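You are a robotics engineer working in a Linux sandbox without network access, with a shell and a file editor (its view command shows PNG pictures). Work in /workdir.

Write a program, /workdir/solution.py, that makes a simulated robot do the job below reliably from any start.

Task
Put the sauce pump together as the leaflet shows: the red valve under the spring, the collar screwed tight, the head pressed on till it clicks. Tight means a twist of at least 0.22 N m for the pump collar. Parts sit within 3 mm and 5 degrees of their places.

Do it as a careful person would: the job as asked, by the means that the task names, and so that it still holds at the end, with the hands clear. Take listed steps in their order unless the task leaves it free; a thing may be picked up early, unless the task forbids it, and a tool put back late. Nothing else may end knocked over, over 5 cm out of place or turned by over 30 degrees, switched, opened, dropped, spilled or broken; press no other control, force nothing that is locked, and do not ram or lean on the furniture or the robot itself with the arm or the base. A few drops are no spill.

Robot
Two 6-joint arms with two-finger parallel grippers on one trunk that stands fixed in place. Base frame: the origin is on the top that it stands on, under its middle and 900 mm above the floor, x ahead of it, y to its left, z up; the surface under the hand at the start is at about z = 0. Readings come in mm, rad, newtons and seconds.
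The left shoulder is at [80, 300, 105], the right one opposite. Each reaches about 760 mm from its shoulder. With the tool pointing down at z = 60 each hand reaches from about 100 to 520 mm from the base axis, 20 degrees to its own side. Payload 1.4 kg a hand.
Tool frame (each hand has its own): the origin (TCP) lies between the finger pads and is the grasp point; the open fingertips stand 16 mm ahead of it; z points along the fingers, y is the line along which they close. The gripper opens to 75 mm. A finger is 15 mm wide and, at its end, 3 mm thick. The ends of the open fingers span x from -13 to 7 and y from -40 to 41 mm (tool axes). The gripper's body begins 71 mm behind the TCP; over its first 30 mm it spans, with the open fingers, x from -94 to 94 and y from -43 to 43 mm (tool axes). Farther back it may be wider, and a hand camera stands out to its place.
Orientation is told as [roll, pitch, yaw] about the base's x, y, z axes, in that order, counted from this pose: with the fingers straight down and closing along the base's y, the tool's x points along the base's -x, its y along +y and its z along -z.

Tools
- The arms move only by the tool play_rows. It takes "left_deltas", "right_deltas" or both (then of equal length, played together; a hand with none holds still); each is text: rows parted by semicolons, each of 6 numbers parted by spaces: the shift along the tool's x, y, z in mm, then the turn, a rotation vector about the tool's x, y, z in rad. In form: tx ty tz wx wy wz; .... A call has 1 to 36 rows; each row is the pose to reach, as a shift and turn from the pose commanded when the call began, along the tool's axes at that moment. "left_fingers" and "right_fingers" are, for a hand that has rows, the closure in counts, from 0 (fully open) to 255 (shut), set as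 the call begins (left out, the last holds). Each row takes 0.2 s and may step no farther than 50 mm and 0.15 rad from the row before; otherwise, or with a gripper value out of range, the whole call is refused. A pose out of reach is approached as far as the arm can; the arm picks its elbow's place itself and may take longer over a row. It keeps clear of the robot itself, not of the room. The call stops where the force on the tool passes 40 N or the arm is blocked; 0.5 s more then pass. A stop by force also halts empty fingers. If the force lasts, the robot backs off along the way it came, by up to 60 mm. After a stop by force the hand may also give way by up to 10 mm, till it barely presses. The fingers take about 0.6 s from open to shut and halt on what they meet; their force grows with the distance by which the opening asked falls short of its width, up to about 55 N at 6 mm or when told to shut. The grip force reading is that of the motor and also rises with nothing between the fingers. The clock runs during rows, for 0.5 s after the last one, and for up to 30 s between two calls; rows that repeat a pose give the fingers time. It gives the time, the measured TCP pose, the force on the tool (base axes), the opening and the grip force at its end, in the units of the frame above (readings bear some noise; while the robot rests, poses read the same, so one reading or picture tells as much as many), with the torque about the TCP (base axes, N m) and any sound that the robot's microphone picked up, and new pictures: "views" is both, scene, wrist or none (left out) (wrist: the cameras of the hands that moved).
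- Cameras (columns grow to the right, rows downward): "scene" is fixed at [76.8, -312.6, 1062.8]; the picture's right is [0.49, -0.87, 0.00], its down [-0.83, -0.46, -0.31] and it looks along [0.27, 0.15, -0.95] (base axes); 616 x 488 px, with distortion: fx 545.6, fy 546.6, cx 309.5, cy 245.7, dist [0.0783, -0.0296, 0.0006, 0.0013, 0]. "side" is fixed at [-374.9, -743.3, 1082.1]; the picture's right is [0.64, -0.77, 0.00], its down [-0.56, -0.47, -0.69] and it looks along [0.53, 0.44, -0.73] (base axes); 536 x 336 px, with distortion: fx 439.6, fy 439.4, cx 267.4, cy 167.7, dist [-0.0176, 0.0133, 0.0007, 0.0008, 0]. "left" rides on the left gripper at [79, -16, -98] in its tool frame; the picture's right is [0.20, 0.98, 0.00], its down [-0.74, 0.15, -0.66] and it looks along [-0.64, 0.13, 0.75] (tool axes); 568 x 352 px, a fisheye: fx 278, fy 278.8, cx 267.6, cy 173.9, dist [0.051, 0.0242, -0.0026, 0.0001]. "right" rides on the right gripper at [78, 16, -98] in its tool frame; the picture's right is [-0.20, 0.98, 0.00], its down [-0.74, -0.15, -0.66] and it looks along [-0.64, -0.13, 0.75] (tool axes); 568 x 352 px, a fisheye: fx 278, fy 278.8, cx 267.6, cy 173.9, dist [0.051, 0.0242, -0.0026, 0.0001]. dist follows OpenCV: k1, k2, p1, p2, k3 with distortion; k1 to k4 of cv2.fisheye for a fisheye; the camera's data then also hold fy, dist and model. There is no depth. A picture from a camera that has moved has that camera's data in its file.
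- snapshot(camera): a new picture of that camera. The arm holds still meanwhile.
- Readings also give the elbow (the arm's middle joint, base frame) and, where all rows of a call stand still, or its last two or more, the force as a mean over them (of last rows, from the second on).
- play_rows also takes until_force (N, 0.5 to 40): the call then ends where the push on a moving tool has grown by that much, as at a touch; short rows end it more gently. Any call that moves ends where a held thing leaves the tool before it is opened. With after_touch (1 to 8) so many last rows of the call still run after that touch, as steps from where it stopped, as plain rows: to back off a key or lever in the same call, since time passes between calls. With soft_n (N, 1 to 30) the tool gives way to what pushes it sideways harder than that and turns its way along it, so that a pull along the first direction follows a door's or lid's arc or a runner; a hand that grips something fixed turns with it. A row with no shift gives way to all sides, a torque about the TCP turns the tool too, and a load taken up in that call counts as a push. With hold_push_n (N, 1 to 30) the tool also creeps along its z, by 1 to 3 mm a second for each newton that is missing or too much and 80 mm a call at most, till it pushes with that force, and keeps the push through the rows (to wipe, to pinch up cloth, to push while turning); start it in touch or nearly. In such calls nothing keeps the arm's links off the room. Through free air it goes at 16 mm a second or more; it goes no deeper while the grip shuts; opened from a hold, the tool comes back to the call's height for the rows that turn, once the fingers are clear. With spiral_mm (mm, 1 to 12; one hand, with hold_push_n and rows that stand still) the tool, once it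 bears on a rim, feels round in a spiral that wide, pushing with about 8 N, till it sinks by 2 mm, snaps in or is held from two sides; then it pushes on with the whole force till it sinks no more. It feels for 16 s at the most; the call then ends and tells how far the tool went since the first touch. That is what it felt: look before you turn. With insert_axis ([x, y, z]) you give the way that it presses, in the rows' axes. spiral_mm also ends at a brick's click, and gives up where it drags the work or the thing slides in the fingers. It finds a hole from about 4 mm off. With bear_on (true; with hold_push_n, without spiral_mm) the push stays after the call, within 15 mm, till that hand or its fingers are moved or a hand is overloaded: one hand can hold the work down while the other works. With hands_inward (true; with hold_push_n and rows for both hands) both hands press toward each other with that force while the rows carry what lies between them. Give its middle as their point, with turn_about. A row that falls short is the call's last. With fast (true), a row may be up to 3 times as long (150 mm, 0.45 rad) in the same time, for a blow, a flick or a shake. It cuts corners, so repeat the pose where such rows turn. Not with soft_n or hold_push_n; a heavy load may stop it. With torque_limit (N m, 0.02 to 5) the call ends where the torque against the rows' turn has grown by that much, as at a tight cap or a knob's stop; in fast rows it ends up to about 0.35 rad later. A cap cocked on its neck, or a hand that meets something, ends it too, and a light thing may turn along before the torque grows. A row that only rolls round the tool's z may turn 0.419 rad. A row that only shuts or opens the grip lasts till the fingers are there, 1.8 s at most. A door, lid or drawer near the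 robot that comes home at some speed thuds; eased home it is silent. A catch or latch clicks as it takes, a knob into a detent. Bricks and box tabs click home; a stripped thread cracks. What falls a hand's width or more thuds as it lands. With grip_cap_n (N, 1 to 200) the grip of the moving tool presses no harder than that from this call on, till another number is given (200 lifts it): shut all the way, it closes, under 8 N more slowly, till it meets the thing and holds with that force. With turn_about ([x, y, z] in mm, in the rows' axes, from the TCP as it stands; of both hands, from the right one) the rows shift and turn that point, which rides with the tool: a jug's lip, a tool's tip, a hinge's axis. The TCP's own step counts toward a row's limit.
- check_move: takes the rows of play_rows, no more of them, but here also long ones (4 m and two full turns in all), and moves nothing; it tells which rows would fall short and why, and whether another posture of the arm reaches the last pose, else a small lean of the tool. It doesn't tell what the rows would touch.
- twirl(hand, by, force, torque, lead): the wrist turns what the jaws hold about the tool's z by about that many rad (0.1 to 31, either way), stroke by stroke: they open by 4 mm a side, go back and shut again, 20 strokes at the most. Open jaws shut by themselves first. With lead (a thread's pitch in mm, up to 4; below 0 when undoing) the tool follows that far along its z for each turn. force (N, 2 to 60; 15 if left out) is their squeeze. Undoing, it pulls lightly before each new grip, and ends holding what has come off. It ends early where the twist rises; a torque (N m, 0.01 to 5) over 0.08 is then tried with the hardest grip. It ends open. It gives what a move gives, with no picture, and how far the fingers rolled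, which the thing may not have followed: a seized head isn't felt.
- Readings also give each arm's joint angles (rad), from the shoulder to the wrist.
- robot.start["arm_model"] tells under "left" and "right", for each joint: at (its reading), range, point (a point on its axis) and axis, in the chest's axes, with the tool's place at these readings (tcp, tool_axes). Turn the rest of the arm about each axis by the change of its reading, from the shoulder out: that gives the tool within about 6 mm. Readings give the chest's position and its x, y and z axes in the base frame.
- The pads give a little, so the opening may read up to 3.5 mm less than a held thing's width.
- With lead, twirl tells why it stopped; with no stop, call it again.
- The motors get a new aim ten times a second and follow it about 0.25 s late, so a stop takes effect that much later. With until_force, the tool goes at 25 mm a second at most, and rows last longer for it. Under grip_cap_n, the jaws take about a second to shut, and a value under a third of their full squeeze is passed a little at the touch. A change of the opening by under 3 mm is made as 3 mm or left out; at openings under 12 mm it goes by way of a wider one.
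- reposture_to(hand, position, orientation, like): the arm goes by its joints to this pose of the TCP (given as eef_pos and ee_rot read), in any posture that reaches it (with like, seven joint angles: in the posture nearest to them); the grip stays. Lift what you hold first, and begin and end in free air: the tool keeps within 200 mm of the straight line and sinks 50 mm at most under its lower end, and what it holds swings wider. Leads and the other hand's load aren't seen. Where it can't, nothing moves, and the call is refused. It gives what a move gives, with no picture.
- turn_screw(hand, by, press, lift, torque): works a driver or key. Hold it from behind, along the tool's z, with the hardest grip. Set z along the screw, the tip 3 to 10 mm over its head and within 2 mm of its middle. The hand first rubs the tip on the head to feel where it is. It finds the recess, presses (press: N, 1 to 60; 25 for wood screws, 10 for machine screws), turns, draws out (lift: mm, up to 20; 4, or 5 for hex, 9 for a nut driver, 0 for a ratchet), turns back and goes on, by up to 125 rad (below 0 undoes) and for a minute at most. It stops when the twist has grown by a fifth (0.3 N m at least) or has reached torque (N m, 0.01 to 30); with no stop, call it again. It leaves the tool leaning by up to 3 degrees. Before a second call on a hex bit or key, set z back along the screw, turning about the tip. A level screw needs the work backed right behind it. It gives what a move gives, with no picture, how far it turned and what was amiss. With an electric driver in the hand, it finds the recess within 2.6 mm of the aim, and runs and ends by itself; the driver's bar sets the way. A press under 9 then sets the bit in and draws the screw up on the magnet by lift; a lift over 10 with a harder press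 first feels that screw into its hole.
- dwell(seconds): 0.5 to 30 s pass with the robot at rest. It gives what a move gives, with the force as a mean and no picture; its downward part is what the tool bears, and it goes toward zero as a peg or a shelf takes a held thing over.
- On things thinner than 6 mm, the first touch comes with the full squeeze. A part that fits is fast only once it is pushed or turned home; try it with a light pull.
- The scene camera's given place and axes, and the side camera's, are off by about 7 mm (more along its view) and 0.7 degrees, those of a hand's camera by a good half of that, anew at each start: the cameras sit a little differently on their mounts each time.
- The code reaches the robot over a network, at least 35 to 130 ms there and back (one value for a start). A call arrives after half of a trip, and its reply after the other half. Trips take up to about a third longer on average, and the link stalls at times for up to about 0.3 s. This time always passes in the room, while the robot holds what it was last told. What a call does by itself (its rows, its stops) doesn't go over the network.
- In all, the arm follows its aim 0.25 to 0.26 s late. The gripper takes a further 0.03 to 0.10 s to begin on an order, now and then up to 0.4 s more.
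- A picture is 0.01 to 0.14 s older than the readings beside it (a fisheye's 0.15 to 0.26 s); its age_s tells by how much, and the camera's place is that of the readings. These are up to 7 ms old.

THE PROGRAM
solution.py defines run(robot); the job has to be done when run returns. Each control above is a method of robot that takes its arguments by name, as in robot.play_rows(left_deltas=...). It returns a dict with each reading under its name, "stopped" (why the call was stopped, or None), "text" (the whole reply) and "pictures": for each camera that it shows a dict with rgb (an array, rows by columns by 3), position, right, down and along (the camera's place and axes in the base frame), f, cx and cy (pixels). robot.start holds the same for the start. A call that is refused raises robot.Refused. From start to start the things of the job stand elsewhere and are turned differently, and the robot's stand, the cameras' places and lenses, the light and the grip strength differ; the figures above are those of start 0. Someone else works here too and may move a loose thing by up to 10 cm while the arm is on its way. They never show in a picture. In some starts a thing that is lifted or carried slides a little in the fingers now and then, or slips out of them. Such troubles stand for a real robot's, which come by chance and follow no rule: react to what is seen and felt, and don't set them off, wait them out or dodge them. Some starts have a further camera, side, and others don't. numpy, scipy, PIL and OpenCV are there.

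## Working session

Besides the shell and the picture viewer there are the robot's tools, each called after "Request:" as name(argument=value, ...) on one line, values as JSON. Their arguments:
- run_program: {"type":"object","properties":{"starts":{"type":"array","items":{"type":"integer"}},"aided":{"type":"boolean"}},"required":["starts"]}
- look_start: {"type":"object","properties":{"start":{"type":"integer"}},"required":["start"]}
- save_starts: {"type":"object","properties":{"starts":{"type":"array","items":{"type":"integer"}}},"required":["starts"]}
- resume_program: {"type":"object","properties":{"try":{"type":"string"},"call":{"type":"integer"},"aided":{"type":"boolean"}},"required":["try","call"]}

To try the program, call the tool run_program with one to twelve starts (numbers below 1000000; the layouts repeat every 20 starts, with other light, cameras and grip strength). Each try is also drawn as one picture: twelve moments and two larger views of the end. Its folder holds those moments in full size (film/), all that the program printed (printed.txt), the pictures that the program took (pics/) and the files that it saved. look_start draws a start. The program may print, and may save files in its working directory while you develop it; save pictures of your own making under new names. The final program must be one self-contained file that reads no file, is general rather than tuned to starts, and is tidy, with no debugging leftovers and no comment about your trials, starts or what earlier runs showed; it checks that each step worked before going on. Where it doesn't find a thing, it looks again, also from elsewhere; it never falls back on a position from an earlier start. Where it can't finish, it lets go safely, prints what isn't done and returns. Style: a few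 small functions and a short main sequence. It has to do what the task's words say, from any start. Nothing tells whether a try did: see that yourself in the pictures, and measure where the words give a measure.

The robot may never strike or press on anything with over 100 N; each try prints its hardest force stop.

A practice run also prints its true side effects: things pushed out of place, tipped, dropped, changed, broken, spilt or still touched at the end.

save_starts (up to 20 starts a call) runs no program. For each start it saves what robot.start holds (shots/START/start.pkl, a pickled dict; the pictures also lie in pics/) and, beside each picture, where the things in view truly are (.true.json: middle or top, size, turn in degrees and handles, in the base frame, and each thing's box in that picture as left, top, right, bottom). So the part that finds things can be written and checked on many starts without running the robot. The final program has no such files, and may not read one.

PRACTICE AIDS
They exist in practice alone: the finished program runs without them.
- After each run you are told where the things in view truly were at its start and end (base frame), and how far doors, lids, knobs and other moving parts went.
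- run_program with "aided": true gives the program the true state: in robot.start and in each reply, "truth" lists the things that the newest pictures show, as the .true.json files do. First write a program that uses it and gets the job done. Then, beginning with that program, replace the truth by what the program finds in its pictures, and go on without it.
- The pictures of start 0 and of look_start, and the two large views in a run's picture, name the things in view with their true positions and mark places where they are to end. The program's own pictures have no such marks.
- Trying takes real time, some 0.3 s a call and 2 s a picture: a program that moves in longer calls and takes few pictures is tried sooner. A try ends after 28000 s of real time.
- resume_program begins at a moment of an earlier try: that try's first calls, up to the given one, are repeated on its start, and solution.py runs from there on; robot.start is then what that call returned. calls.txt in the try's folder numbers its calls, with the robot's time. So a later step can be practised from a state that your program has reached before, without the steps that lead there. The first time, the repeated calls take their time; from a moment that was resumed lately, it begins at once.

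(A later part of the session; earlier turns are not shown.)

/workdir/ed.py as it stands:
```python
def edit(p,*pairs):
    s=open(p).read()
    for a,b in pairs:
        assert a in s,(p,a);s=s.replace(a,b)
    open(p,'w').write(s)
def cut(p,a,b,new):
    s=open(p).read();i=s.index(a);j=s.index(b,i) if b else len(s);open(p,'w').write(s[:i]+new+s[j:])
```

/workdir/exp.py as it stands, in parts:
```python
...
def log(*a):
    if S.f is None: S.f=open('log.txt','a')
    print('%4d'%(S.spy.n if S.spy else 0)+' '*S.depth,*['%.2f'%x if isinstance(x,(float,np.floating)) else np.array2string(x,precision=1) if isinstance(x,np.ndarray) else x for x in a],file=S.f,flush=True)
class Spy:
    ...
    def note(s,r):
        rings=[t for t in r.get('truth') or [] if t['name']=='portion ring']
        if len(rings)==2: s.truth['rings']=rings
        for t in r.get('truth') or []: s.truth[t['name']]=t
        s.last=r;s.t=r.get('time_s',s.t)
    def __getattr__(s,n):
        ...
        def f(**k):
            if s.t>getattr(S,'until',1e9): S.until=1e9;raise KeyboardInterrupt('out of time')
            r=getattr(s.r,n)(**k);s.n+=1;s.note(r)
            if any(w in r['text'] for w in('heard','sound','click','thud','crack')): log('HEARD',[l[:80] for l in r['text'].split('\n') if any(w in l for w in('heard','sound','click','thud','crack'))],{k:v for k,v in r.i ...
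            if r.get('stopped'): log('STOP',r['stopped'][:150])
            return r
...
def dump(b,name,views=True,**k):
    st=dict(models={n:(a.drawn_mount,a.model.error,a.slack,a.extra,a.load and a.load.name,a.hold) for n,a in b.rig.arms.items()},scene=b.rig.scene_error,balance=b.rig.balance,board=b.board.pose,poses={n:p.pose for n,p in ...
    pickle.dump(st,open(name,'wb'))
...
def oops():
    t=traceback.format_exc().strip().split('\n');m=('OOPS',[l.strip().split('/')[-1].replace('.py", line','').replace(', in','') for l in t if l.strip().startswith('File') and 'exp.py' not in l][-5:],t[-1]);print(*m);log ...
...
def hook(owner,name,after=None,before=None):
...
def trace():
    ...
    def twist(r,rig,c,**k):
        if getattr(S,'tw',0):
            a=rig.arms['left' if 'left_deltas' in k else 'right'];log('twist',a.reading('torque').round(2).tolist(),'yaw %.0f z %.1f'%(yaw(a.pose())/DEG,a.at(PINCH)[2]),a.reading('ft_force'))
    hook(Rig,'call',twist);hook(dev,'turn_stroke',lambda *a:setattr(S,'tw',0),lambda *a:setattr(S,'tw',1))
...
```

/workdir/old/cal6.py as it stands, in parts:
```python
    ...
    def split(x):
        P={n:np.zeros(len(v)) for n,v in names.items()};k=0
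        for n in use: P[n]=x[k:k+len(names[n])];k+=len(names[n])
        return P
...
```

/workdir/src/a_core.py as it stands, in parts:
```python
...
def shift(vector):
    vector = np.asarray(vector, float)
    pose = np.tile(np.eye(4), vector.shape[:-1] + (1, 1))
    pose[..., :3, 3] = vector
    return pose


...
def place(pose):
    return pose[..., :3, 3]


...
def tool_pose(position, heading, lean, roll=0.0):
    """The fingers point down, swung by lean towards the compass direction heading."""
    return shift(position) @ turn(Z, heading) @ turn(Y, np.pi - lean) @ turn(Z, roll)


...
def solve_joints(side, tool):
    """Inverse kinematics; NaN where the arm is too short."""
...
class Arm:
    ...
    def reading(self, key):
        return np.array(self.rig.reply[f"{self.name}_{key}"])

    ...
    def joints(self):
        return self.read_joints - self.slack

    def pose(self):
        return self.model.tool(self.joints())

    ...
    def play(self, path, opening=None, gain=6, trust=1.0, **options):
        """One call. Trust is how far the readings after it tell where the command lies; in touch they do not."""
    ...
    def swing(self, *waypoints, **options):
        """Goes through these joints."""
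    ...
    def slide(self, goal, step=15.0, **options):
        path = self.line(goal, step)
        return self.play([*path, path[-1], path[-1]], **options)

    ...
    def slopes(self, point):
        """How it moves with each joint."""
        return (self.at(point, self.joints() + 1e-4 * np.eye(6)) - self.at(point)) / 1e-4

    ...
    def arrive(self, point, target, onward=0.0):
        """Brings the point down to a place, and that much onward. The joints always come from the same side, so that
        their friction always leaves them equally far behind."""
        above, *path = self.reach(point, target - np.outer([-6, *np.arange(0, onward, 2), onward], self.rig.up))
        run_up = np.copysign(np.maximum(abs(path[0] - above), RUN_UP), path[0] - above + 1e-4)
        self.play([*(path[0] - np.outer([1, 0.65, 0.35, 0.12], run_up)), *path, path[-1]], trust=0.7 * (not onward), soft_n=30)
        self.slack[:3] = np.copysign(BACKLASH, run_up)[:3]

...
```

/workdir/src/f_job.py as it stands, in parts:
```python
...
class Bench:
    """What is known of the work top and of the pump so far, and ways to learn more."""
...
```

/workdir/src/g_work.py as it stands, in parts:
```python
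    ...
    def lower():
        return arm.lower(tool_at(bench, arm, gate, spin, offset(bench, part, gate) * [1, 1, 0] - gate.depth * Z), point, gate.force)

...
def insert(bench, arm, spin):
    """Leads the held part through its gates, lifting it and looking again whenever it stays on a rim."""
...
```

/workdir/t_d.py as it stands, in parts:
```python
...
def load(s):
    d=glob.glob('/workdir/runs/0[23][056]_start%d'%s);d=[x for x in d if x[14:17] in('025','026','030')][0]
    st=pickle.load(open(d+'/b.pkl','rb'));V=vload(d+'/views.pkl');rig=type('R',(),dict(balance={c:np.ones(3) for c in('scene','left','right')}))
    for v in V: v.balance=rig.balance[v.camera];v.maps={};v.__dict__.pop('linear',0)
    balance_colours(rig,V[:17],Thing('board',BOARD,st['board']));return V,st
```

```bash
cd /workdir; grep -v "find \|refit\|shares\|located\|arrive\|twist" runs/042_start126/log.txt | sed 's/ dp \[[^]]*\]//; s/ dy-\?[0-9]*//g; s/  */ /g' | cut -c1-130
```

```text
 56 label [ 397. -166. 62.] t0 y13 err [ 2.3 -0.8 0. ] T t0 y13
 56 MOUNT lid cpu 51 t 152
 56 BRING
 56 plan lid True right score 13.61 lean 25 h 23 end t0 [289. -10. 27.] t0 y91 err [ 1. -1.2 1.6] T t0 y91
 58 approach right lid 0.58 [ 1.1 -0.8 -0.6]
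 61 closed 35.60 36.00
 67 sight crock 0.35 0.40/0.25 at [-0.4 -2.8 16.1] t1.0 y89.4 dt [0. 0. 0.] TRUE [ -4. 1. 116.] t1 
 71 sight crock 0.37 0.42/0.24 at [0.5 0.2 5.8] t0.2 y90.0 dt [0. 0. 0.] TRUE [ 0. 0. 105.] t1 
 75 lower f7 left 0.3 maxF 4 [1.1 0.9 3.5] off [0.1 0.1]
 77 sight crock 0.38 0.45/0.26 at [ 0.5 0.2 -5.8] t0.8 y90.2 dt [0. 0. 0.] TRUE [ 0. 0. 94.] t0 
 77 ENTER True
 81 lower f8 left 12.6 maxF 10 [1.1 0.1 0. ] off [0.5 1. ]
 86 INSPECT 0.49 0.49 [ 1.2 1.3 93.7] t0.3 y90.4 TRUE [ 0. 0. 94.] t0
 86 MOUNT barrel cpu 99 t 216
 86 BRING
 86 plan barrel True right score 12.81 lean 45 h 95 end t0 [388. -2. 62.] t0 y90 err [ 2. -0.5 1.5] T t0 y-67
 91 approach right barrel 0.66 [-0. 0.1 -0. ]
 94 closed 33.70 35.00
 100 sight lid 0.46 0.59/0.44 at [ 4.2 -4.4 14.2] t2.6 dt [ 1.9 -0. -2.6] TRUE [ -3. -2. 135.] t1 
 104 sight lid 0.47 0.60/0.41 at [0.5 0.2 1.8] t0.9 dt [-1.5 -0.7 0.8] TRUE [ -1. 2. 124.] t2 
 108 sight lid 0.49 0.66/0.45 at [ 1.4 -1.7 5.7] t0.4 dt [1.2 0.3 0.6] TRUE [ -3. 0. 128.] t3 
 111 sight lid 0.48 0.66/0.40 at [ 1.3 -0.8 4.1] t0.6 dt [-0.7 0.2 0.6] TRUE [ -3. 1. 127.] t3 
 114 sight lid 0.48 0.68/0.43 at [ 0.8 -1.6 4. ] t0.9 dt [ 0.2 0.3 -0.3] TRUE [ -3. 2. 127.] t3 
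 126 lower f16 left 11.5 maxF 15 [1.3 1.3 0.4] off [11.3 -0.8]
 128 sight lid 0.50 0.53/0.32 at [ 4.4 9.1 -3.5] t2.3 dt [0. 0. 0.] TRUE [ 5. 4. 121.] t6 
 128 ENTER False
 133 sight lid 0.47 0.69/0.41 at [ 0. -4.2 1.1] t1.1 dt [ 0.7 -0.3 2.9] TRUE [ -6. 4. 129.] t7 
 137 sight lid 0.48 0.64/0.48 at [ 0.8 -0.7 5.8] t1.0 dt [-1. 0.9 0.1] TRUE [ -3. 3. 133.] t7 
 151 lower f16 left 6.9 maxF 14 [0.9 1.1 0.5] off [ 8.2 -1.8]
 153 sight lid 0.48 0.48/0.31 at [ 2.6 4.9 -7.8] t1.3 dt [0. 0. 0.] TRUE [ 2. 4. 120.] t7 
 153 ENTER False
 158 sight lid 0.48 0.67/0.41 at [-0.8 -1.4 4.3] t1.2 dt [-0.9 -0.8 0.5] TRUE [ -4. 5. 131.] t6 
 161 sight lid 0.48 0.67/0.42 at [ 0.2 -2.5 4.7] t1.1 dt [ 1.1 -0.1 0.2] TRUE [ -4. 4. 131.] t6 
 164 sight lid 0.48 0.63/0.40 at [-0.2 -0. 3. ] t1.2 dt [-0.7 -0.2 1. ] TRUE [ -2. 5. 130.] t6 
 177 lower f16 left 8.3 maxF 14 [ 0.1 0.8 -1.6] off [11.2 2.9]
 179 sight lid 0.45 0.44/0.31 at [-3.5 7.3 -8.7] t2.6 dt [0. 0. 0.] TRUE [ 3. 9. 123.] t10 
 179 ENTER False
 184 sight lid 0.45 0.59/0.49 at [-0.4 2.1 9.7] t0.9 dt [ 0.7 0.5 -2. ] TRUE [ -2. 6. 138.] t8 
 187 sight lid 0.47 0.59/0.43 at [-0.8 0.4 6.3] t1.3 dt [-0.5 0. -0.7] TRUE [ -2. 5. 134.] t8 
 191 sight lid 0.46 0.55/0.43 at [-0.6 1.7 4.2] t0.4 dt [-0. 0.2 0.4] TRUE [ -1. 6. 132.] t6 
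 194 sight lid 0.48 0.55/0.43 at [0.8 0.3 5.7] t0.4 dt [ 0.3 -0.2 -0.9] TRUE [ -2. 4. 133.] t6 
 207 lower f16 left 7.4 maxF 14 [ 0.5 -0.6 -1.8] off [ 4.9 -4. ]
 209 sight lid 0.48 0.50/0.31 at [ 5.9 3.2 -7.1] t1.9 dt [0. 0. 0.] TRUE [ 0. 3. 120.] t5 
 209 ENTER False
 214 sight lid 0.43 0.64/0.38 at [-3.8 0.6 4.4] t1.6 dt [ 1.4 -0.6 0.3] TRUE [ -4. 7. 131.] t8 
 218 sight lid 0.44 0.61/0.41 at [ 0.1 -1.2 3.7] t1.6 dt [-1.1 0.9 1.3] TRUE [ -4. 6. 131.] t6 
 222 sight lid 0.46 0.59/0.41 at [-2.2 0.9 6.3] t1.6 dt [ 0.5 -0.6 -1.6] TRUE [ -3. 6. 133.] t8 
 226 sight lid 0.46 0.55/0.42 at [ 0.6 -0.3 4. ] t0.8 dt [-1. 0.9 0. ] TRUE [ -3. 5. 131.] t6 
 239 lower f16 left 10.3 maxF 12 [-0.3 1.1 -1.3] off [ 7.4 -0.6]
 241 sight lid 0.45 0.48/0.32 at [ 2. 4.2 -3.6] t1.0 dt [0. 0. 0.] TRUE [ 0. 7. 123.] t5 
 241 ENTER False
 246 sight lid 0.43 0.62/0.38 at [-2.1 -0.9 3.8] t0.7 dt [ 1.1 -1.1 0.7] TRUE [ -4. 6. 131.] t7 
 249 sight lid 0.45 0.56/0.42 at [ 0. -0.6 3.3] t1.2 dt [-0.6 -0.2 0.4] TRUE [ -4. 4. 130.] t7 
 264 lower f16 left 6.1 maxF 16 [0.8 1.7 0.8] off [ 4.1 -3.4]
 266 sight lid 0.47 0.49/0.42 at [ 1.7 1.7 -8.6] t0.3 dt [0. 0. 0.] TRUE [ -2. 3. 120.] t5 
 266 ENTER False
 271 sight lid 0.44 0.57/0.40 at [-1.8 -0.4 5.7] t1.0 dt [ 0.2 -0.5 -2.1] TRUE [ -2. 5. 131.] t6 
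 275 sight lid 0.45 0.55/0.41 at [-1.7 0.9 6.5] t0.9 dt [-0.3 0.7 -0.6] TRUE [ -1. 5. 131.] t5 
 278 sight lid 0.46 0.58/0.41 at [-1. 2.4 6. ] t1.0 dt [0. 0.5 0. ] TRUE [ 1. 4. 130.] t5 
 281 sight lid 0.46 0.56/0.42 at [0.5 2.4 5.4] t0.8 dt [ 0.1 -0.6 -0.2] TRUE [ 0. 3. 129.] t5 
 294 lower f16 left 11.1 maxF 15 [-0.5 1.9 0.4] off [ 6.1 -4. ]
 296 sight lid 0.49 0.52/0.33 at [ 4.2 4.7 -3. ] t1.1 dt [0. 0. 0.] TRUE [ 3. 2. 120.] t3 
 296 ENTER False
 301 sight lid 0.43 0.55/0.36 at [-2.9 -0.9 4.6] t0.8 dt [ 0.1 -0.5 0.1] TRUE [ -2. 5. 127.] t4 
 304 sight lid 0.46 0.55/0.40 at [-2.7 -1.1 6.7] t1.4 dt [ 0.3 -1. -1.8] TRUE [ -2. 2. 127.] t4 
 308 sight lid 0.47 0.49/0.37 at [-1.6 -0.6 6.8] t1.2 dt [-0.1 0.8 -1.3] TRUE [ -1. 1. 126.] t3 
 317 lower f16 left -0.7 maxF 4 [ 0.3 -0.4 -0.3] off [-0.6 -2.1]
 319 sight lid 0.48 0.49/0.39 at [ 3.3 0.2 -14.9] t1.2 dt [0. 0. 0.] TRUE [ 0. -1. 105.] t1 
 319 ENTER True
 345 lower f24 left 6.6 maxF 27 [-5.8 4.8 4.2] off [5.9 0.1]
 350 INSPECT 0.51 0.40 [-2.1 -0.9 39. ] t2.3 y60.0 TRUE [ 2. 0. 39.] t3
 350 PRESS
 354 approach right lid 0.43 [ 1.1 -2.4 0.5]
 370 lower f24 left 10.3 maxF 27 [ 0. -0.5 1.5] off [1. 2.]
 376 INSPECT 0.44 0.38 [-1.5 -1. 34. ] t1.7 y-0.0 TRUE [ 1. -1. 34.] t0
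 376 MOUNT valve cpu 145 t 678
 376 BRING
 376 plan valve True right score 11.95 lean 25 h 17 end t0 [453. -44. 20.] t0 y90 err [ 1.9 -0.7 0.2] T t0 y90
 380 approach right valve 0.59 [-0.3 -0.4 -0.3]
 383 closed 19.10 21.00
 389 sight barrel 0.50 0.42/0.47 at [-2.6 -1.8 18.6] t1.0 dt [ 2.9 -1.7 -1.6] TRUE [ -1. 1. 148.] t2 
 393 sight barrel 0.51 0.39/0.35 at [-0.4 3.1 5.4] t0.5 dt [-1.1 0.8 -0.1] TRUE [ 3. 0. 135.] t2 
 396 sight barrel 0.52 0.40/0.39 at [-0.1 -0.3 5.9] t0.7 dt [ 1.2 0.4 -0.5] TRUE [ 0. -1. 136.] t2 
 404 lower f16 left 2.8 maxF 18 [ 2.2 -0.2 2. ] off [ 0.4 -1.3]
 406 sight barrel 0.22 0.23/0.00 at [ 0.8 0.2 -4.4] t0.5 dt [0. 0. 0.] TRUE [ 1. -1. 126.] t2 
 406 ENTER True
 415 lower f16 left 5.2 maxF 20 [ 1.5 -0.3 1.3] off [-0.4 1.4]
 417 MOUNT spring cpu 148 t 751
 417 BRING
 417 plan spring True right score 11.46 lean 25 h 42 end t0 [ 244. -308. 36.] t0 y90 err [-0. -0.7 1. ] T t0 y166
 421 approach right spring 0.59 [ 0.5 -0.7 1.2]
 424 closed 17.80 20.00
 431 sight barrel 0.45 0.36/0.28 at [ 0.5 3.5 18.6] t0.3 dt [-2.4 -0.5 2.1] TRUE [ 4. -1. 149.] t0 
 434 sight barrel 0.47 0.39/0.34 at [ 0.1 -2. 14. ] t2.4 dt [-1.9 -0.5 -0.7] TRUE [ -1. -2. 144.] t1 
 438 sight barrel 0.37 0.36/0.35 at [-0.2 0.4 9.5] t2.2 dt [-1.3 0.4 2.6] TRUE [ 2. -2. 142.] t2 
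 448 lower f20 left 7.7 maxF 20 [-0.2 -0.7 1.8] off [1.3 1.3]
 450 sight barrel 0.43 0.32/0.42 at [ 0.2 3.6 -2.2] t1.7 dt [0. 0. 0.] TRUE [ 2. -1. 130.] t4 
 450 ENTER False
 455 sight barrel 0.58 0.22/0.34 at [ 1.1 -3.3 3.7] t2.6 dt [1.3 0.8 0.3] TRUE [ -2. -2. 136.] t4 
 459 sight barrel 0.54 0.30/0.39 at [-1.8 0.4 8.4] t1.3 dt [ 0.7 -0.9 -3.2] TRUE [ 1. 1. 138.] t2 
 463 sight barrel 0.42 0.26/0.36 at [-1.1 -1.3 4.2] t1.6 dt [-0.2 0.2 0.3] TRUE [ 0. -1. 133.] t1 
 467 sight barrel 0.63 0.18/0.35 at [ 1.2 -0.7 0.7] t0.6 dt [ 0.6 -0.2 2.8] TRUE [ 1. -3. 133.] t2 
 476 lower f20 left 8.1 maxF 21 [1.4 0.9 0.2] off [ 1.7 -1. ]
 478 sight barrel 0.57 0.62/0.42 at [ 3. -0. -1.8] t0.4 dt [0. 0. 0.] TRUE [ 2. -2. 130.] t2 
 478 ENTER False
 482 sight barrel 0.46 0.32/0.38 at [-0. -1. 6.5] t2.0 dt [-0.7 0. -0.8] TRUE [ 1. -1. 137.] t2 
 493 lower f20 left -0.4 maxF 18 [ 1.3 1.1 -0.5] off [6.9 2.5]
 495 sight barrel 0.41 0.40/0.26 at [ -0.4 4.6 -10.9] t1.4 dt [0. 0. 0.] TRUE [ 4. 0. 122.] t7 
 495 ENTER True
 505 lower f22 left 12.1 maxF 23 [-2.3 0.1 7.4] off [ 0.3 -1.2]
 507 PUSH_AGAIN
 511 approach right spring 0.50 [2.7 2. 3.3]
 517 closed 17.80 20.00
 531 lower f22 left 2.6 maxF 23 [2. 1.1 1.4] off [-1.9 -1.7]
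 533 MOUNT plunger cpu 155 t 928
 533 BRING
 533 plan plunger True right score 14.15 lean 25 h 58 end t0 [ 411. -296. 59.] t0 y90 err [ 0.4 -1.1 -0.5] T t0 y-90
 535 approach right plunger 0.28 [1.5 0.4 1.3]
 539 closed 10.90 12.00
 545 sight barrel 0.30 0.25/0.31 at [-0.8 -4.5 25.3] t0.8 dt [ 5. -0.2 -3. ] TRUE [ -3. -1. 154.] t1 
 549 sight barrel 0.29 0.33/0.36 at [-0.4 1.6 17.2] t0.4 dt [-1.6 0.5 0.8] TRUE [ 2. -1. 146.] t1 
 552 sight barrel 0.30 0.36/0.35 at [-0.1 0.1 18.1] t0.2 dt [ 0.6 0.7 -0.3] TRUE [ 1. -1. 146.] t1 
 564 lower f30 left -3.0 maxF 19 [-1.4 -0.2 -2.9] off [ 0.1 -0.4]
 566 sight barrel 0.26 0.22/0.24 at [ 0.3 0.6 -13.3] t0.2 dt [0. 0. 0.] TRUE [ 1. -1. 114.] t0 
 566 ENTER True
 579 lower f33 left 13.1 maxF 36 [-0.3 -0.3 -4.8] off [0.6 0.5]
 584 INSPECT 0.52 0.21 [ -0. 0.3 102.3] t0.6 y104.8 TRUE [ 1. -1. 102.] t0
 584 MOUNT collar cpu 158 t 1001
 584 BRING
 584 plan collar True right score 13.75 lean 35 h 17 end t0 [ 301. -356. 25.] t0 y90 err [-0.4 -1.2 0.1] T t0 y33
 588 approach right collar 0.45 [-0.2 -2.2 1.2]
 591 closed 44.20 46.00
 597 sight plunger 0.39 0.24/0.25 at [-1.2 -1.4 37.7] t0.8 dt [ 3.4 -1. 0.1] TRUE [ -1. 0. 213.] t1 tt0.9 [ 1. -1. 102.] t0
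 601 sight plunger 0.41 0.23/0.20 at [-1.2 1. 4.9] t0.3 dt [-1.1 0.5 -0.7] TRUE [ 2. 0. 179.] t1 tt0.5 [ 1. -1. 102.] t0
 604 sight plunger 0.41 0.22/0.21 at [-1. -0. 4.9] t0.5 dt [ 0.8 -0.2 -0.2] TRUE [ 1. 0. 179.] t1 tt1.0 [ 1. -1. 102.] t0
 608 lower f7 left 11.1 maxF 10 [-2.3 -0.2 -1.9] off [0.6 0.7]
 609 wiggle 3.50 [-1.4 -1.7 -0.9] [ 0.7 -0.1 0.9]
 615 lower f7 left -1.3 maxF 1 [1.7 1.1 1.2] off [-0.2 -0.9]
 617 sight plunger 0.44 0.40/0.49 at [ 2.4 -1.3 -21.3] t0.9 dt [0. 0. 0.] TRUE [ 2. -2. 153.] t1 tt1.0 [ 1. -1. 102.] t1
 617 ENTER True
 621 sight lid 0.43 0.41/0.53 at [ 2.1 -0.1 5.8] t1.1 dt [ 0.4 1.6 -0.9] TRUE [ 1. -2. 135.] t2 
 624 sight lid 0.44 0.40/0.45 at [ 1.3 -0.3 4.5] t0.9 dt [0.7 0. 0.2] TRUE [ 1. -1. 134.] t2 
 627 sight lid 0.44 0.42/0.48 at [0.7 0.7 6.6] t1.3 dt [-0.1 0.3 -0.5] TRUE [ 1. 0. 136.] t2 
 631 lower f7 left 0.1 maxF 2 [1.3 0. 0.2] off [-0.5 0.2]
 633 sight lid 0.45 0.40/0.53 at [ 0.6 -0.7 -7.9] t0.7 dt [0. 0. 0.] TRUE [ 0. 1. 121.] t1 
 633 ENTER True
 636 lower f8 left 20.3 maxF 11 [1.4 1.6 2.1] off [-0.2 -0.8]
 641 INSPECT 0.53 0.47 [ 0.2 -0.1 115.5] t1.4 y150.6 TRUE [ 0. 0. 116.] t0
 645 approach right collar 0.49 [ 0.8 -0.3 -0.3]
 717 STOP stopped in row 25 (right hand): the torque grew by the amount asked; the commanded pose is now the measured one
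 725 STOP stopped in row 3 (right hand): the torque grew by the amount asked; the commanded pose is now the measured one
 730 screwed [-0. -0. -0.1]
 734 INSPECT 0.47 0.43 [ 0.4 -0.1 108. ] t0.9 y-0.0 TRUE [ -1. 1. 108.] t0
 734 MOUNT first ring cpu 164 t 1327
 734 BRING
 734 plan first ring True right score 12.26 lean 35 h 13 end t0 [ 236. -370. 20.] t0 y90 err [-0.4 -1.4 1.6] T t0 y18
 739 approach right first ring 0.67 [0.1 3.9 0.7]
 742 closed 22.80 24.00
 749 sight plunger 0.56 0.00/0.20 at [ 2.4 -2.8 15.5] t1.8 dt [-0.6 2.6 -0. ] TRUE [ -5. 3. 212.] t1 tt2.4 [ -1. 1. 102.] t1
 753 sight plunger 0.53 0.00/0.21 at [2.1 0.5 4.5] t0.7 dt [-0.5 1.9 0.3] TRUE [ -2. 6. 202.] t3 tt3.6 [ -1. 1. 102.] t1
 756 sight plunger 0.49 0.00/0.20 at [-3.6 0.6 3.9] t0.6 dt [ 1.1 -2.6 0.9] TRUE [ -2. 9. 202.] t4 tt2.2 [ -1. 1. 102.] t1
 759 sight plunger 0.53 0.00/0.21 at [-0.2 -0.4 3.8] t1.6 dt [ 0.3 -1. 0.6] TRUE [ -2. 5. 203.] t4 tt2.7 [ -1. 1. 102.] t1
 766 lower f7 left 33.8 maxF 7 [1.1 0.7 0.7] off [-3.8 0.7]
 767 wiggle 3.50 [-1.4 -2.5 4.2] [-1.1 -0.6 -1.5]
 777 lower f7 left 32.6 maxF 5 [-0.5 -0.6 -0.9] off [-1.4 -3.7]
 778 wiggle 5 [-1.5 -1.5 4.1] [-0.6 -0.2 1. ]
 791 lower f7 left 23.8 maxF 7 [-0.7 0.6 -1.1] off [-4.5 -3.8]
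 793 sight plunger 0.55 0.59/0.15 at [ 8.7 -13.1 3.8] t1.8 dt [0. 0. 0.] TRUE [-13. -7. 202.] t3 tt2.7 [ 1. 0. 102.] t1
 793 ENTER False
 798 sight plunger 0.56 0.00/0.20 at [ 0.7 -1.2 3.6] t0.9 dt [2.1 1.8 0.6] TRUE [ 0. 5. 203.] t2 tt3.6 [ 1. 0. 102.] t1
 801 sight plunger 0.51 0.00/0.19 at [-0. 0.5 6.7] t0.7 dt [-0.3 -0.5 -0.4] TRUE [ 1. 6. 206.] t3 tt3.8 [ 1. 0. 102.] t1
 807 lower f7 left 44.7 maxF 1 [ 0.1 0.6 -2.2] off [-7.5 -0.6]
 808 wiggle 3.50 [-3.7 -3. 5.4] [-1.8 -0.8 -1.4]
 823 lower f7 left 32.1 maxF 5 [-0.3 0.1 -1.9] off [-5.2 -3.2]
 824 wiggle 5 [-2.7 -2. 5.1] [0.5 1.3 1.4]
 838 lower f7 left 25.0 maxF 1 [-0.2 0.5 -1.5] off [-7.6 -1.8]
 840 sight plunger 0.53 0.53/0.24 at [ 4.7 -28.2 5.7] t2.4 dt [0. 0. 0.] TRUE [-27. -6. 203.] t4 tt3.8 [ 1. 0. 102.] t0
 840 ENTER False
 845 sight plunger 0.52 0.00/0.20 at [-0.7 -1.4 4.9] t0.9 dt [ 2.1 -0.4 -0.4] TRUE [ 1. 6. 203.] t3 tt3.2 [ 1. 0. 102.] t0
 848 sight plunger 0.51 0.00/0.19 at [0.7 3.1 6.3] t1.5 dt [-3. -0. -0.2] TRUE [ 2. 5. 205.] t3 tt3.0 [ 1. 0. 102.] t0
 852 sight plunger 0.54 0.00/0.20 at [ 1.5 -4.2 4.2] t0.7 dt [1.6 1.2 0.2] TRUE [ -3. 4. 203.] t1 tt3.8 [ 1. 0. 102.] t0
 855 sight plunger 0.52 0.00/0.19 at [-0.1 1.1 5.7] t1.0 dt [-1.8 -0.5 -0.3] TRUE [ 0. 6. 204.] t1 tt3.6 [ 1. 0. 102.] t0
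 861 lower f7 left 52.7 maxF 1 [ 0. -0.2 -0.9] off [-3. 3.5]
 862 wiggle 3.50 [-1.3 -1.5 9.6] [-0.5 -0.9 -0.2]
 875 lower f7 left 54.4 maxF 4 [ 0.5 -0.2 -1.9] off [-1.2 1.9]
 876 wiggle 5 [-1.7 -2.9 9.7] [ 0. -0.8 -0.1]
 892 lower f7 left 46.2 maxF 3 [ 0. 1.1 -0.6] off [-2. 1.2]
 894 sight plunger 0.39 0.36/0.34 at [-4.2 -8.6 25.8] t8.7 dt [0. 0. 0.] TRUE [-12. 8. 224.] t11 tt3.6 [ 1. 0. 102.] t0
 894 ENTER False
 899 sight plunger 0.53 0.00/0.20 at [ 0. -0.8 4.5] t1.4 dt [ 0.6 -0.3 0.4] TRUE [ -1. 5. 203.] t1 tt3.4 [ 1. 0. 102.] t0
 903 sight plunger 0.52 0.00/0.21 at [-1.2 0.8 3.6] t1.5 dt [ 0.6 -0.6 0.7] TRUE [ 0. 6. 202.] t4 tt3.2 [ 1. 0. 102.] t0
 907 sight plunger 0.54 0.00/0.21 at [-1.1 0.3 4.7] t0.9 dt [ 0. -0.5 -0.4] TRUE [ 0. 6. 203.] t1 tt3.0 [ 1. 0. 102.] t0
 911 sight plunger 0.53 0.00/0.20 at [3.1 0.6 6.1] t0.6 dt [-0.9 2.7 -0.3] TRUE [ 0. 5. 205.] t3 tt4.9 [ 1. 0. 102.] t0
 917 lower f7 left 48.2 maxF 2 [-0.1 -0.2 -1. ] off [-2.4 2.5]
 918 wiggle 3.50 [-0.7 -2.5 7.6] [0.6 0.7 1.2]
 931 lower f7 left 50.5 maxF 6 [1.1 2. 0.2] off [-1.2 -1.4]
 932 wiggle 5 [-1.6 -2.4 7.9] [-0.4 0.2 -0.4]
 945 lower f7 left 46.9 maxF 5 [-0.2 1.1 0.4] off [-1.9 -3.5]
 947 sight plunger 0.49 0.48/0.32 at [ 5.8 -9.5 27.1] t6.4 dt [0. 0. 0.] TRUE [-10. 0. 225.] t9 tt4.9 [ 1. 0. 102.] t0
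 947 ENTER False
 952 sight plunger 0.49 0.00/0.20 at [ 0.1 -0.5 5.9] t1.0 dt [-0.5 -0.9 -0.8] TRUE [ -2. 6. 204.] t2 tt5.2 [ 1. 0. 102.] t0
 955 sight plunger 0.53 0.00/0.22 at [ 1.7 -1. 3.4] t1.2 dt [-0.4 1.1 0.7] TRUE [ -2. 6. 202.] t1 tt6.0 [ 1. 0. 102.] t0
 958 sight plunger 0.52 0.00/0.22 at [-3.6 0.5 5.5] t1.2 dt [ 0.5 -2.2 -0.6] TRUE [ -1. 9. 204.] t2 tt6.0 [ 1. 0. 102.] t0
 962 sight plunger 0.53 0.00/0.22 at [-0.4 -2.1 3.9] t1.3 dt [1.1 0.9 0.6] TRUE [ -3. 6. 202.] t3 tt5.7 [ 1. 0. 102.] t0
 968 lower f7 left 57.5 maxF 1 [ 0.6 -1.1 -0.4] off [-4.9 5.7]
 969 wiggle 3.50 [-2.9 -2.4 10.2] [-0.8 0.2 -1. ]
 974 lower f7 left 103.4 maxF 0 [ 0.6 0.4 -1.3] off [-10.7 -1.3]
 975 wiggle 5 [-4.5 -3.7 8.7] [-1. 1. 0.8]
 975 OOPS ['g_work 160 enter', 'g_work 152 lower', 'a_core 399 lower', 'a_core 294 play', 'a_core 428 call'] KeyboardInterrupt: ou
 978 END lid [ 0. 0. 94.] t0; barrel [ 1. 0. 34.] t0; valve [ 1. 0. 40.] t0; spring [ 2. 0. 56.] t0; plunger [ 0. 0. 102.] t1; col
```

```bash
cd /workdir; ls runs/042_start126 | grep -v "^s0\|^b0\|^l0" ; sed -n '760,768p' runs/042_start126/calls.txt | cut -c1-330; echo; sed -n '163,182p' runs/042_start133/calls.txt | cut -c1-250; awk '$1>=756 && $1<=793' runs/042_start126/log.txt | grep arrive
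```

```text
calls.txt
film
film.png
log.txt
pics
printed.txt
solution.py
760 1396.2 s play_rows
761 1397.4 s play_rows
762 1398.4 s play_rows
763 1399.6 s play_rows
764 1400.7 s play_rows
765 1401.8 s play_rows
766 1403.0 s play_rows
767 1410.6 s play_rows
768 1411.7 s play_rows

163 434.5 s play_rows
164 435.7 s play_rows
165 436.8 s play_rows
166 438.0 s play_rows
167 439.1 s play_rows
168 440.3 s play_rows
169 441.4 s play_rows
170 442.6 s play_rows
171 443.6 s play_rows
172 444.5 s play_rows
173 445.4 s play_rows
174 446.6 s play_rows
175 447.5 s play_rows
176 448.5 s play_rows
177 450.1 s play_rows
178 451.5 s play_rows
179 452.9 s play_rows
180 454.3 s play_rows
181 456.1 s play_rows
182 458.1 s play_rows
 757    arrive 0 [-0.4 -0.9 -0.1] F 1
 760     arrive 17 [ 2.3 -0.8  9.2] F 2
```

```bash
cd /workdir; cat t_s.py; cat mont.py; python - <<'E'
import cv2,numpy as np
fs=['runs/042_start123/s0134_barrel.jpg','runs/042_start123/s0202_barrel.jpg','runs/042_start126/s0114_barrel.jpg','runs/042_start126/s0187_barrel.jpg','runs/042_start126/s0759_firstring.jpg','runs/042_start139/s0264_spring.jpg']
I=[cv2.imread(f) for f in fs]
cv2.imwrite('v/a.jpg',np.vstack([np.hstack(I[i:i+2]) for i in (0,2,4)]))
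E
```

```text
# replay saved sights: python t_s.py run n n ...
from exp import *
def load(f):
    d=pickle.load(open('runs/%s.pkl'%f,'rb'));V=[mkview(v) for v in d['views']]
    b=Bench.__new__(Bench);b.parts=pump_parts();b.crock=b.parts['crock'];b.views=V
    for n,p in d['poses'].items(): b.parts[n].pose=p
    b.fitted=[b.parts[n] for n in d['fitted']];return b,V,d
def redo(f):
    b,V,d=load(f);part=b.parts[d['part']];tool=V[0].hands[V[0].camera][0];held=d['gate'] is not None
    arm=type('A',(),dict(name=0,hold=d['hold'],load=part if held else None,pose=lambda s:tool))()
    dev.both_views=lambda *a:list(V);dev.watch=lambda *a:0;S.spy.n=int(f[-4:]);os.chdir('v')
    try: dev.sight(b,arm,part.gates[d['gate']],**d['k']) if held else dev.inspect(b,arm,part);im=cv2.imread(glob.glob('s%04d_%s.jpg'%(S.spy.n,part.name.replace(' ','')))[0])
    except Trouble as e: im=mont([overlay(v,[part],place(part.pose),75,300) for v in V],2)
    os.chdir('..');return im
if __name__=='__main__':
    S.spy=type('',(),dict(n=0,truth={},last={}))();S.f=sys.stdout;trace()
    I=[redo(sys.argv[1]+'/s%04d'%int(n)) for n in sys.argv[2:]];cv2.imwrite('v/a.jpg',mont(I,2));os.system('rm -f v/s0*')
import cv2,numpy as np,sys
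def mont(ims,cols,size=None):
    if size is None: size=(max(i.shape[1] for i in ims),max(i.shape[0] for i in ims))
    rows=(len(ims)+cols-1)//cols
    out=np.zeros((rows*size[1],cols*size[0],3),np.uint8)
    for k,i in enumerate(ims):
        s=min(size[0]/i.shape[1],size[1]/i.shape[0])
        if abs(s-1)>1e-3: i=cv2.resize(i,None,fx=s,fy=s,interpolation=cv2.INTER_CUBIC if s>1 else cv2.INTER_AREA)
        i=i[:size[1],:size[0]]
        r,c=divmod(k,cols); out[r*size[1]:r*size[1]+i.shape[0],c*size[0]:c*size[0]+i.shape[1]]=i
    return out
```

View /workdir/v/a.jpg

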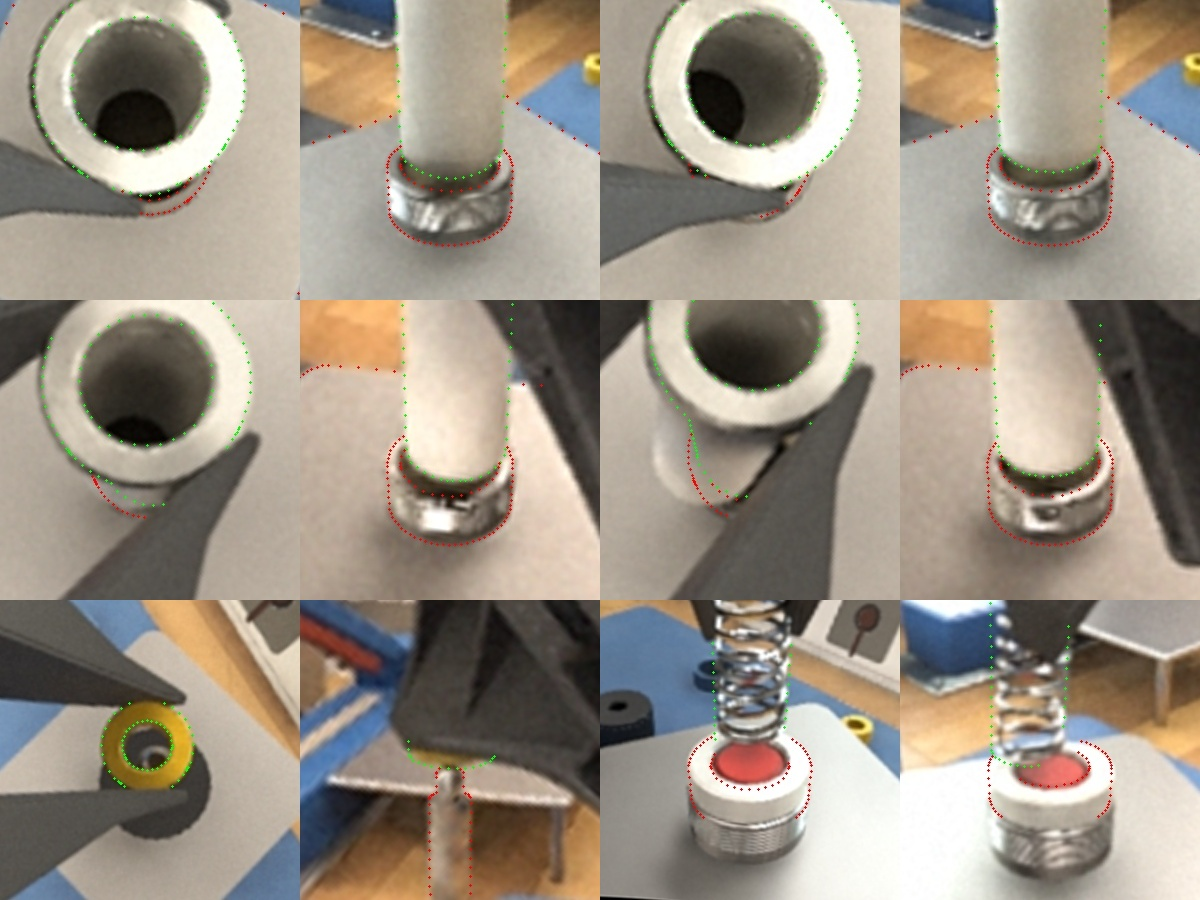

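```bash
cd /workdir; cat > t_j.py <<'E'
from exp import *
for f in sys.argv[1:]:
    d=pickle.load(open('runs/%s.pkl'%f,'rb'));v=d['views'][0];q=v['joints'][v['camera']]
    print(f,v['camera'],(q/DEG).round(0),'room',(np.minimum(q-LOWEST,HIGHEST-q)/DEG).round(0))
E
ls runs/042_start133/s01[56]*.pkl runs/042_start126/s07[59]*.pkl; python t_j.py 042_start133/s0162 042_start133/s0152 042_start126/s0759 042_start126/s0793 042_start139/s0628 042_start123/s0134
```

```text
runs/042_start126/s0753.pkl
runs/042_start126/s0756.pkl
runs/042_start126/s0759.pkl
runs/042_start126/s0793.pkl
runs/042_start126/s0798.pkl
runs/042_start133/s0152.pkl
runs/042_start133/s0162.pkl
042_start133/s0162 left [  70.    7.   85.   76.  118. -103.] room [78. 95. 83. 12. 60. 15.]
042_start133/s0152 left [  70.    7.   80.   79.  118. -104.] room [78. 95. 78.  9. 60. 14.]
042_start126/s0759 right [  44.    2.   91.   72.  124. -105.] room [104.  90.  84.  16.  54.  13.]
042_start126/s0793 right [  43.   -0.   93.   74.  123. -105.] room [105.  88.  82.  14.  55.  13.]
042_start139/s0628 left [53.  1. 79. 72. 91.  4.] room [ 94.  89.  77.  16.  87. 114.]
042_start123/s0134 right [  52.   -3.   94.   77.  119. -110.] room [96. 85. 81. 10. 59.  8.]
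```

```bash
cd /workdir; cat > p1.py <<'E'
from ed import *
edit('exp.py',("r=getattr(s.r,n)(**k);s.n+=1;s.note(r)\n","r=getattr(s.r,n)(**k);s.n+=1;s.note(r);pickle.dump((s.n,n,k,{a:b for a,b in r.items() if a not in('pictures','truth')}),open('calls.pkl','ab'))\n"))
open('exp.py','a').write('''
def calls(run):
    f=open('/workdir/runs/%s/calls.pkl'%run,'rb');L=[]
    while True:
        try: L.append(pickle.load(f))
        except EOFError: return L
''')
E
PYTHONPATH=. python p1.py
cat > solution.py <<'E'
import sys;sys.path.insert(0,'/workdir')
from exp import *
def run(robot):
    b=Bench(Spy(robot));trace();a=b.rig.arms['right'];l=b.rig.arms['left']
    def tell(r,arm,*x,**k): log('  play',{q:w for q,w in k.items()},'at',arm.at(FINGERTIP),'aim-at',arm.at(FINGERTIP,arm.aim)-arm.at(FINGERTIP),'F',arm.reading('ft_force'),repr(r['text'].split('time_s')[0][:200]))
    try:
        d=pickle.load(open('/workdir/runs/042_start126/s0759.pkl','rb'));q=d['views'][0]['joints']['right']
        up=solve_joints(-1,tool_pose([330,-300,240],0,25*DEG));a.swing(up,q)
        log(b.rig.reply['text']);log(list(b.rig.reply))
        hook(Arm,'play',tell)
        p=place(d['hold']);t=a.at(p);a.arrive(p,t,17)
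        rises=a.slopes(p)@Z;bend=-COMPLIANCE*rises;give=COMPLIANCE@rises**2;log('give',give,bend/give/DEG*10);q0=a.aim.copy()
        for w in (6,12,18,0): a.play([q0+w*bend/give]*2,gain=0,trust=0,soft_n=30)
        # press on the top, beside the board, same wrist
        T=a.pose();T[:3,3]=[330,-560,60];a.swing(up,solve_joints(-1,shift(150*Z)@T),opening=0);a.slide(T);log(a.joints()/DEG)
        for f in (7,16,24):
            a.slide(shift(-35*Z)@T);log('LOWER',f);a.lower(shift(-75*Z)@T,FINGERTIP,f)
        a.slide(T)
    except BaseException: oops()
E
```

```text
(no output)
```

Request:
run_program(starts=[126], aided=true)

```text
start 126: the program ran to its end; ended at 64 s after 33 calls; force stops 0; side effects: none; picture: runs/043_start126/film.png
truly, at the start (base frame, mm): sauce crock middle [395.0, -165.0, 62.0], turned 13.0 degrees; crock lid middle [288.0, -9.0, 25.0], turned 91.0 degrees; pump barrel middle [386.0, -1.0, 60.0], turned -67.0 degrees; foot valve middle [451.0, -43.0, 20.0], turned 90.0 degrees; return spring middle [243.0, -307.0, 35.0], turned 166.0 degrees; pump plunger middle [410.0, -295.0, 60.0], turned -90.0 degrees; portion ring middle [457.0, -352.0, 18.0], turned -88.0 degrees; portion ring middle [235.0, -369.0, 18.0], turned 18.0 degrees; pump collar middle [300.0, -355.0, 25.0], turned 33.0 degrees; pump head middle [305.0, -457.0, 24.0], turned 10.0 degrees; cup of grounds middle [370.0, 330.0, 33.0], turned -90.0 degrees; roasted bean jar middle [410.0, 200.0, 50.0], turned -90.0 degrees; pump drying board middle [335.0, -170.0, 14.0], turned -90.0 degrees; probe thermometer middle [249.0, 293.0, 9.0], turned -100.0 degrees; print key middle [593.0, -310.0, 79.0], slid to -0.0 (shut 0.0, open 3.0);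 label printer middle [610.0, -270.0, 51.0], turned -90.0 degrees
truly, at the end (base frame, mm): sauce crock middle [395.0, -165.0, 62.0], turned 13.0 degrees; crock lid middle [288.0, -9.0, 25.0], turned 91.0 degrees; pump barrel middle [386.0, -1.0, 60.0], turned -67.0 degrees; foot valve middle [451.0, -43.0, 20.0], turned 90.0 degrees; return spring middle [243.0, -307.0, 35.0], turned 166.0 degrees; pump plunger middle [410.0, -295.0, 60.0], turned -90.0 degrees; portion ring middle [457.0, -352.0, 18.0], turned -88.0 degrees; portion ring middle [235.0, -369.0, 18.0], turned 18.0 degrees; pump collar middle [300.0, -355.0, 25.0], turned 33.0 degrees; pump head middle [305.0, -457.0, 24.0], turned 10.0 degrees; cup of grounds middle [370.0, 330.0, 33.0], turned -90.0 degrees; roasted bean jar middle [410.0, 200.0, 50.0], turned -90.0 degrees; sample pouch middle [320.0, -680.0, 6.0]; probe thermometer middle [249.0, 293.0, 9.0], turned -100.0 degrees; grinder crank middle [570.0, 501.0, 159.0], turned to -0.0 degrees (shut 0.0, open 360.0); bench brush middle [250.0, 520.0, 7.0], turned -82.0 degrees
truly, parts that move: print key slides from 0 (shut) to 3 (open) mm: -0 at the start, -0 to -0 on the way, -0 at the end; grinder crank turns from 0 (shut) to 360 (open) degrees: -0 at the start, -0 to -0 on the way, -0 at the end
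OOPS ['robot_link 54 _answer', 'File "solution 17 run', 'a_core 331 slide', 'a_core 294 play', 'a_core 430 call'] dev.Trouble: play_rows was refused: the rows must be a list of 1 to 36 entries
```

```bash
cd /workdir; cat runs/043_start126/log.txt | sed "s/'//g; s/  */ /g" | cut -c1-260
```

```text
 2 time_s: 8.0
left_eef_pos: [399.4, 296.6, 130.3]
left_ee_rot: [-0.009, -0.005, 0.009]
left_ft_force: [-0.8, 0.9, -0.6]
left_torque: [0.02, -0.01, -0.02]
left_opening: 74.9
left_grasp_force: 0.0
left_joint angles: [0.003, 0.435, 0.0, 1.272, 1.429, 1.562, 0.012]
left_elbow: [191.1, 298.8, 344.9]
right_eef_pos: [392.1, -159.2, 237.0]
right_ee_rot: [-0.112, 0.642, 2.501]
right_ft_force: [0.9, 1.8, 0.3]
right_torque: [0.03, 0.04, 0.0]
right_opening: 74.9
right_grasp_force: 0.1
right_joint angles: [0.768, 0.038, 0.0, 1.592, 1.258, 2.176, -1.85]
right_elbow: [81.9, -279.1, 369.1]
right joints allow a turn about the tools z of: [4.014, -0.175]
chest position: [-0.2, 0.0, 105.1]
chest axes: [[1.0, 0.0, 0.0], [0.0, 1.0, 0.0], [0.0, 0.0, 1.0]]
 2 [stopped, text, time_s, left_eef_pos, left_ee_rot, left_ft_force, left_torque, left_opening, left_grasp_force, left_joint angles, left_elbow, right_eef_pos, right_ee_rot, right_ft_force, right_torque, right_opening, right_grasp_force, right_joint angles, ri
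 3 play {trust: 0.0, soft_n: 30} at [ 399.8 -162.8 208.2] aim-at [-0. 0. -0.2] F [-0.7 0.3 1.3] 
 3 arrive 17 [ 0. -0.1 0.2] F 1
 3 give 1.25 [-0. 0.5 0.3 0.8 -2.2 0. ]
 4 play {gain: 0, trust: 0, soft_n: 30} at [ 399. -163.3 203.2] aim-at [-2.1 1.7 -1.3] F [-0.2 0.5 0.7] 
 5 play {gain: 0, trust: 0, soft_n: 30} at [ 397.9 -161.1 199.6] aim-at [-4. 0.7 -3.7] F [-1.7 -1. 0.4] 
 6 play {gain: 0, trust: 0, soft_n: 30} at [ 394.7 -160. 193.9] aim-at [-4.1 0.7 -3.9] F [-0.1 -0.6 -0.7] 
 7 play {gain: 0, trust: 0, soft_n: 30} at [ 399.1 -162.4 204.1] aim-at [ 0.7 -0.4 3.8] F [ 0.4 1. -0.1] 
 8 play {opening: 0} at [ 345.5 -313.7 218.8] aim-at [0. 0. 0.] F [1.9 0.7 1.6] 
 9 play {opening: 0} at [ 384.4 -455.3 209. ] aim-at [0. 0. 0.] F [ 0.6 -0.9 1.2] 
 10 play {opening: 0} at [ 383.2 -457.3 208.1] aim-at [0. 0. 0.] F [ 1.4 -0.5 1.3] 
 11 play {} at [ 382.3 -459.4 207.3] aim-at [0. 0. 0.] F [ 0.8 -0.5 1.4] 
 11 [-36.9 -12.9 106.2 55.6 81.4 117.1]
 12 play {} at [ 381.3 -461.3 204.7] aim-at [0. 0. 0.] F [ 1.1 -0.8 1.1] 
 12 LOWER 7
 13 play {gain: 6, trust: 0, soft_n: 30} at [ 380.4 -463.6 205.4] aim-at [ -7.9 -35.5 -4.3] F [ 0.8 -1. 1.5] 
 14 play {gain: 0, trust: 0, soft_n: 30} at [ 376.1 -435.6 198.8] aim-at [ -2.7 -32.4 -4.8] F [-1.6 -0.1 -0.8] 
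 15 play {gain: 0, trust: 0, soft_n: 30} at [ 372.5 -466.4 198.1] aim-at [-32.4 -90.4 -10.8] F [ 0.6 -0.7 1. ] 
 16 play {gain: 0, trust: 0, soft_n: 30} at [ 359.3 -435.6 183.6] aim-at [ -5.1 -81.9 -1.5] F [ 0.9 -0.1 -0.2] 
 17 play {gain: 0, trust: 0, soft_n: 30} at [ 373.1 -473.5 190.1] aim-at [-36. -90.7 -14.7] F [-0.6 0.8 1.4] 
 18 play {gain: 0, trust: 0, soft_n: 30} at [ 366.2 -480.7 188.8] aim-at [-40.1 -77.1 -20.9] F [-0.7 0.5 -0.5] 
 19 play {gain: 0, trust: 0} at [ 333.8 -399. 175.5] aim-at [ 32.4 -81.6 13.4] F [0.1 0.1 1.1] 
 19 lower f7 left 202.3 maxF 2 [0.1 0.1 1.1] off [ -3.5 165.3]
 20 play {} at [ 363.3 -549.3 43.4] aim-at [0. 0. 0.] F [-1.2 -1.2 -0.1] 
 20 LOWER 16
 21 play {gain: 6, trust: 0} at [ 360.9 -551.9 42.4] aim-at [-2.5 -3.9 -3.8] F [ 1.7 -1.7 -1. ] 
 22 play {gain: 0, trust: 0} at [ 360.7 -549.4 41.1] aim-at [-5.3 1. -8.9] F [-0.6 0.8 0.1] 
 23 play {gain: 0, trust: 0} at [ 353.6 -546.3 31.5] aim-at [-3.2 -1.6 -5.6] F [ 0.6 -1.1 0. ] 
 24 play {gain: 0, trust: 0} at [ 349.8 -550.3 28.9] aim-at [-15.7 -12.4 -9.9] F [ 1.8 -1.5 0.3] 
 25 play {gain: 0, trust: 0} at [ 343.8 -556.5 27.2] aim-at [-16.8 -2.1 -14.9] F [ 0.8 0.5 -1.5] 
 26 play {gain: 0, trust: 0} at [ 339.5 -559.2 24.1] aim-at [-16. 3.1 -18.1] F [-0.5 -0.1 1.3] 
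 27 play {gain: 0, trust: 0} at [ 334.3 -560.5 18.2] aim-at [-13.1 6.3 -18.5] F [-0.7 0.1 0.4] 
 28 play {gain: 0, trust: 0} at [ 334. -560.4 9.4] aim-at [ -8.3 3.4 -15.6] F [-4.2 2.1 7. ] 
 29 play {gain: 0, trust: 0} at [ 335.2 -560.6 7.4] aim-at [ -7.6 2.1 -19.4] F [-15. 5.8 22.8] 
 30 play {gain: 0, trust: 0} at [ 351.2 -556.8 21.9] aim-at [-16. -3.9 -14.4] F [-0.3 0.4 0.8] 
 31 play {gain: 0, trust: 0} at [ 363. -538.8 27.9] aim-at [-11.7 -18. -6.1] F [-2.5 0.9 -1.3] 
 32 play {gain: 0, trust: 0} at [ 356.7 -511.7 22.7] aim-at [ 6.3 -27. 5.3] F [-0.6 0.2 -1.6] 
 32 lower f16 left 49.4 maxF 23 [-0.6 0.2 -1.6] off [19.4 52.6]
 32 TROUBLE play_rows was refused: the rows must be a list of 1 to 36 entries
 32 OOPS [robot_link 54 _answer, File "solution 17 run, a_core 331 slide, a_core 294 play, a_core 430 call] dev.Trouble: play_rows was refused: the rows must be a list of 1 to 36 entries
```

```bash
cd /workdir; python - <<'E'
from exp import *
import re
for n,c,k,r in calls('043_start126'):
    t=[l for l in r['text'].split('\n') if not re.match('(left|right)[_ ]|chest|time_s',l)]
    if n in (5,9,10,11,13,14,21,22,24,29,30): print(n,t,[x for x in r if not re.match('(left|right)[_ ]|chest|time_s|text|stopped',x)],r['stopped'])
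E
```

```text
5 [] [] None
9 [] [] None
10 [] [] None
11 [] [] None
13 [] [] None
14 [] [] None
21 [] [] None
22 [] [] None
24 [] [] None
29 [] [] None
30 [] [] None
```

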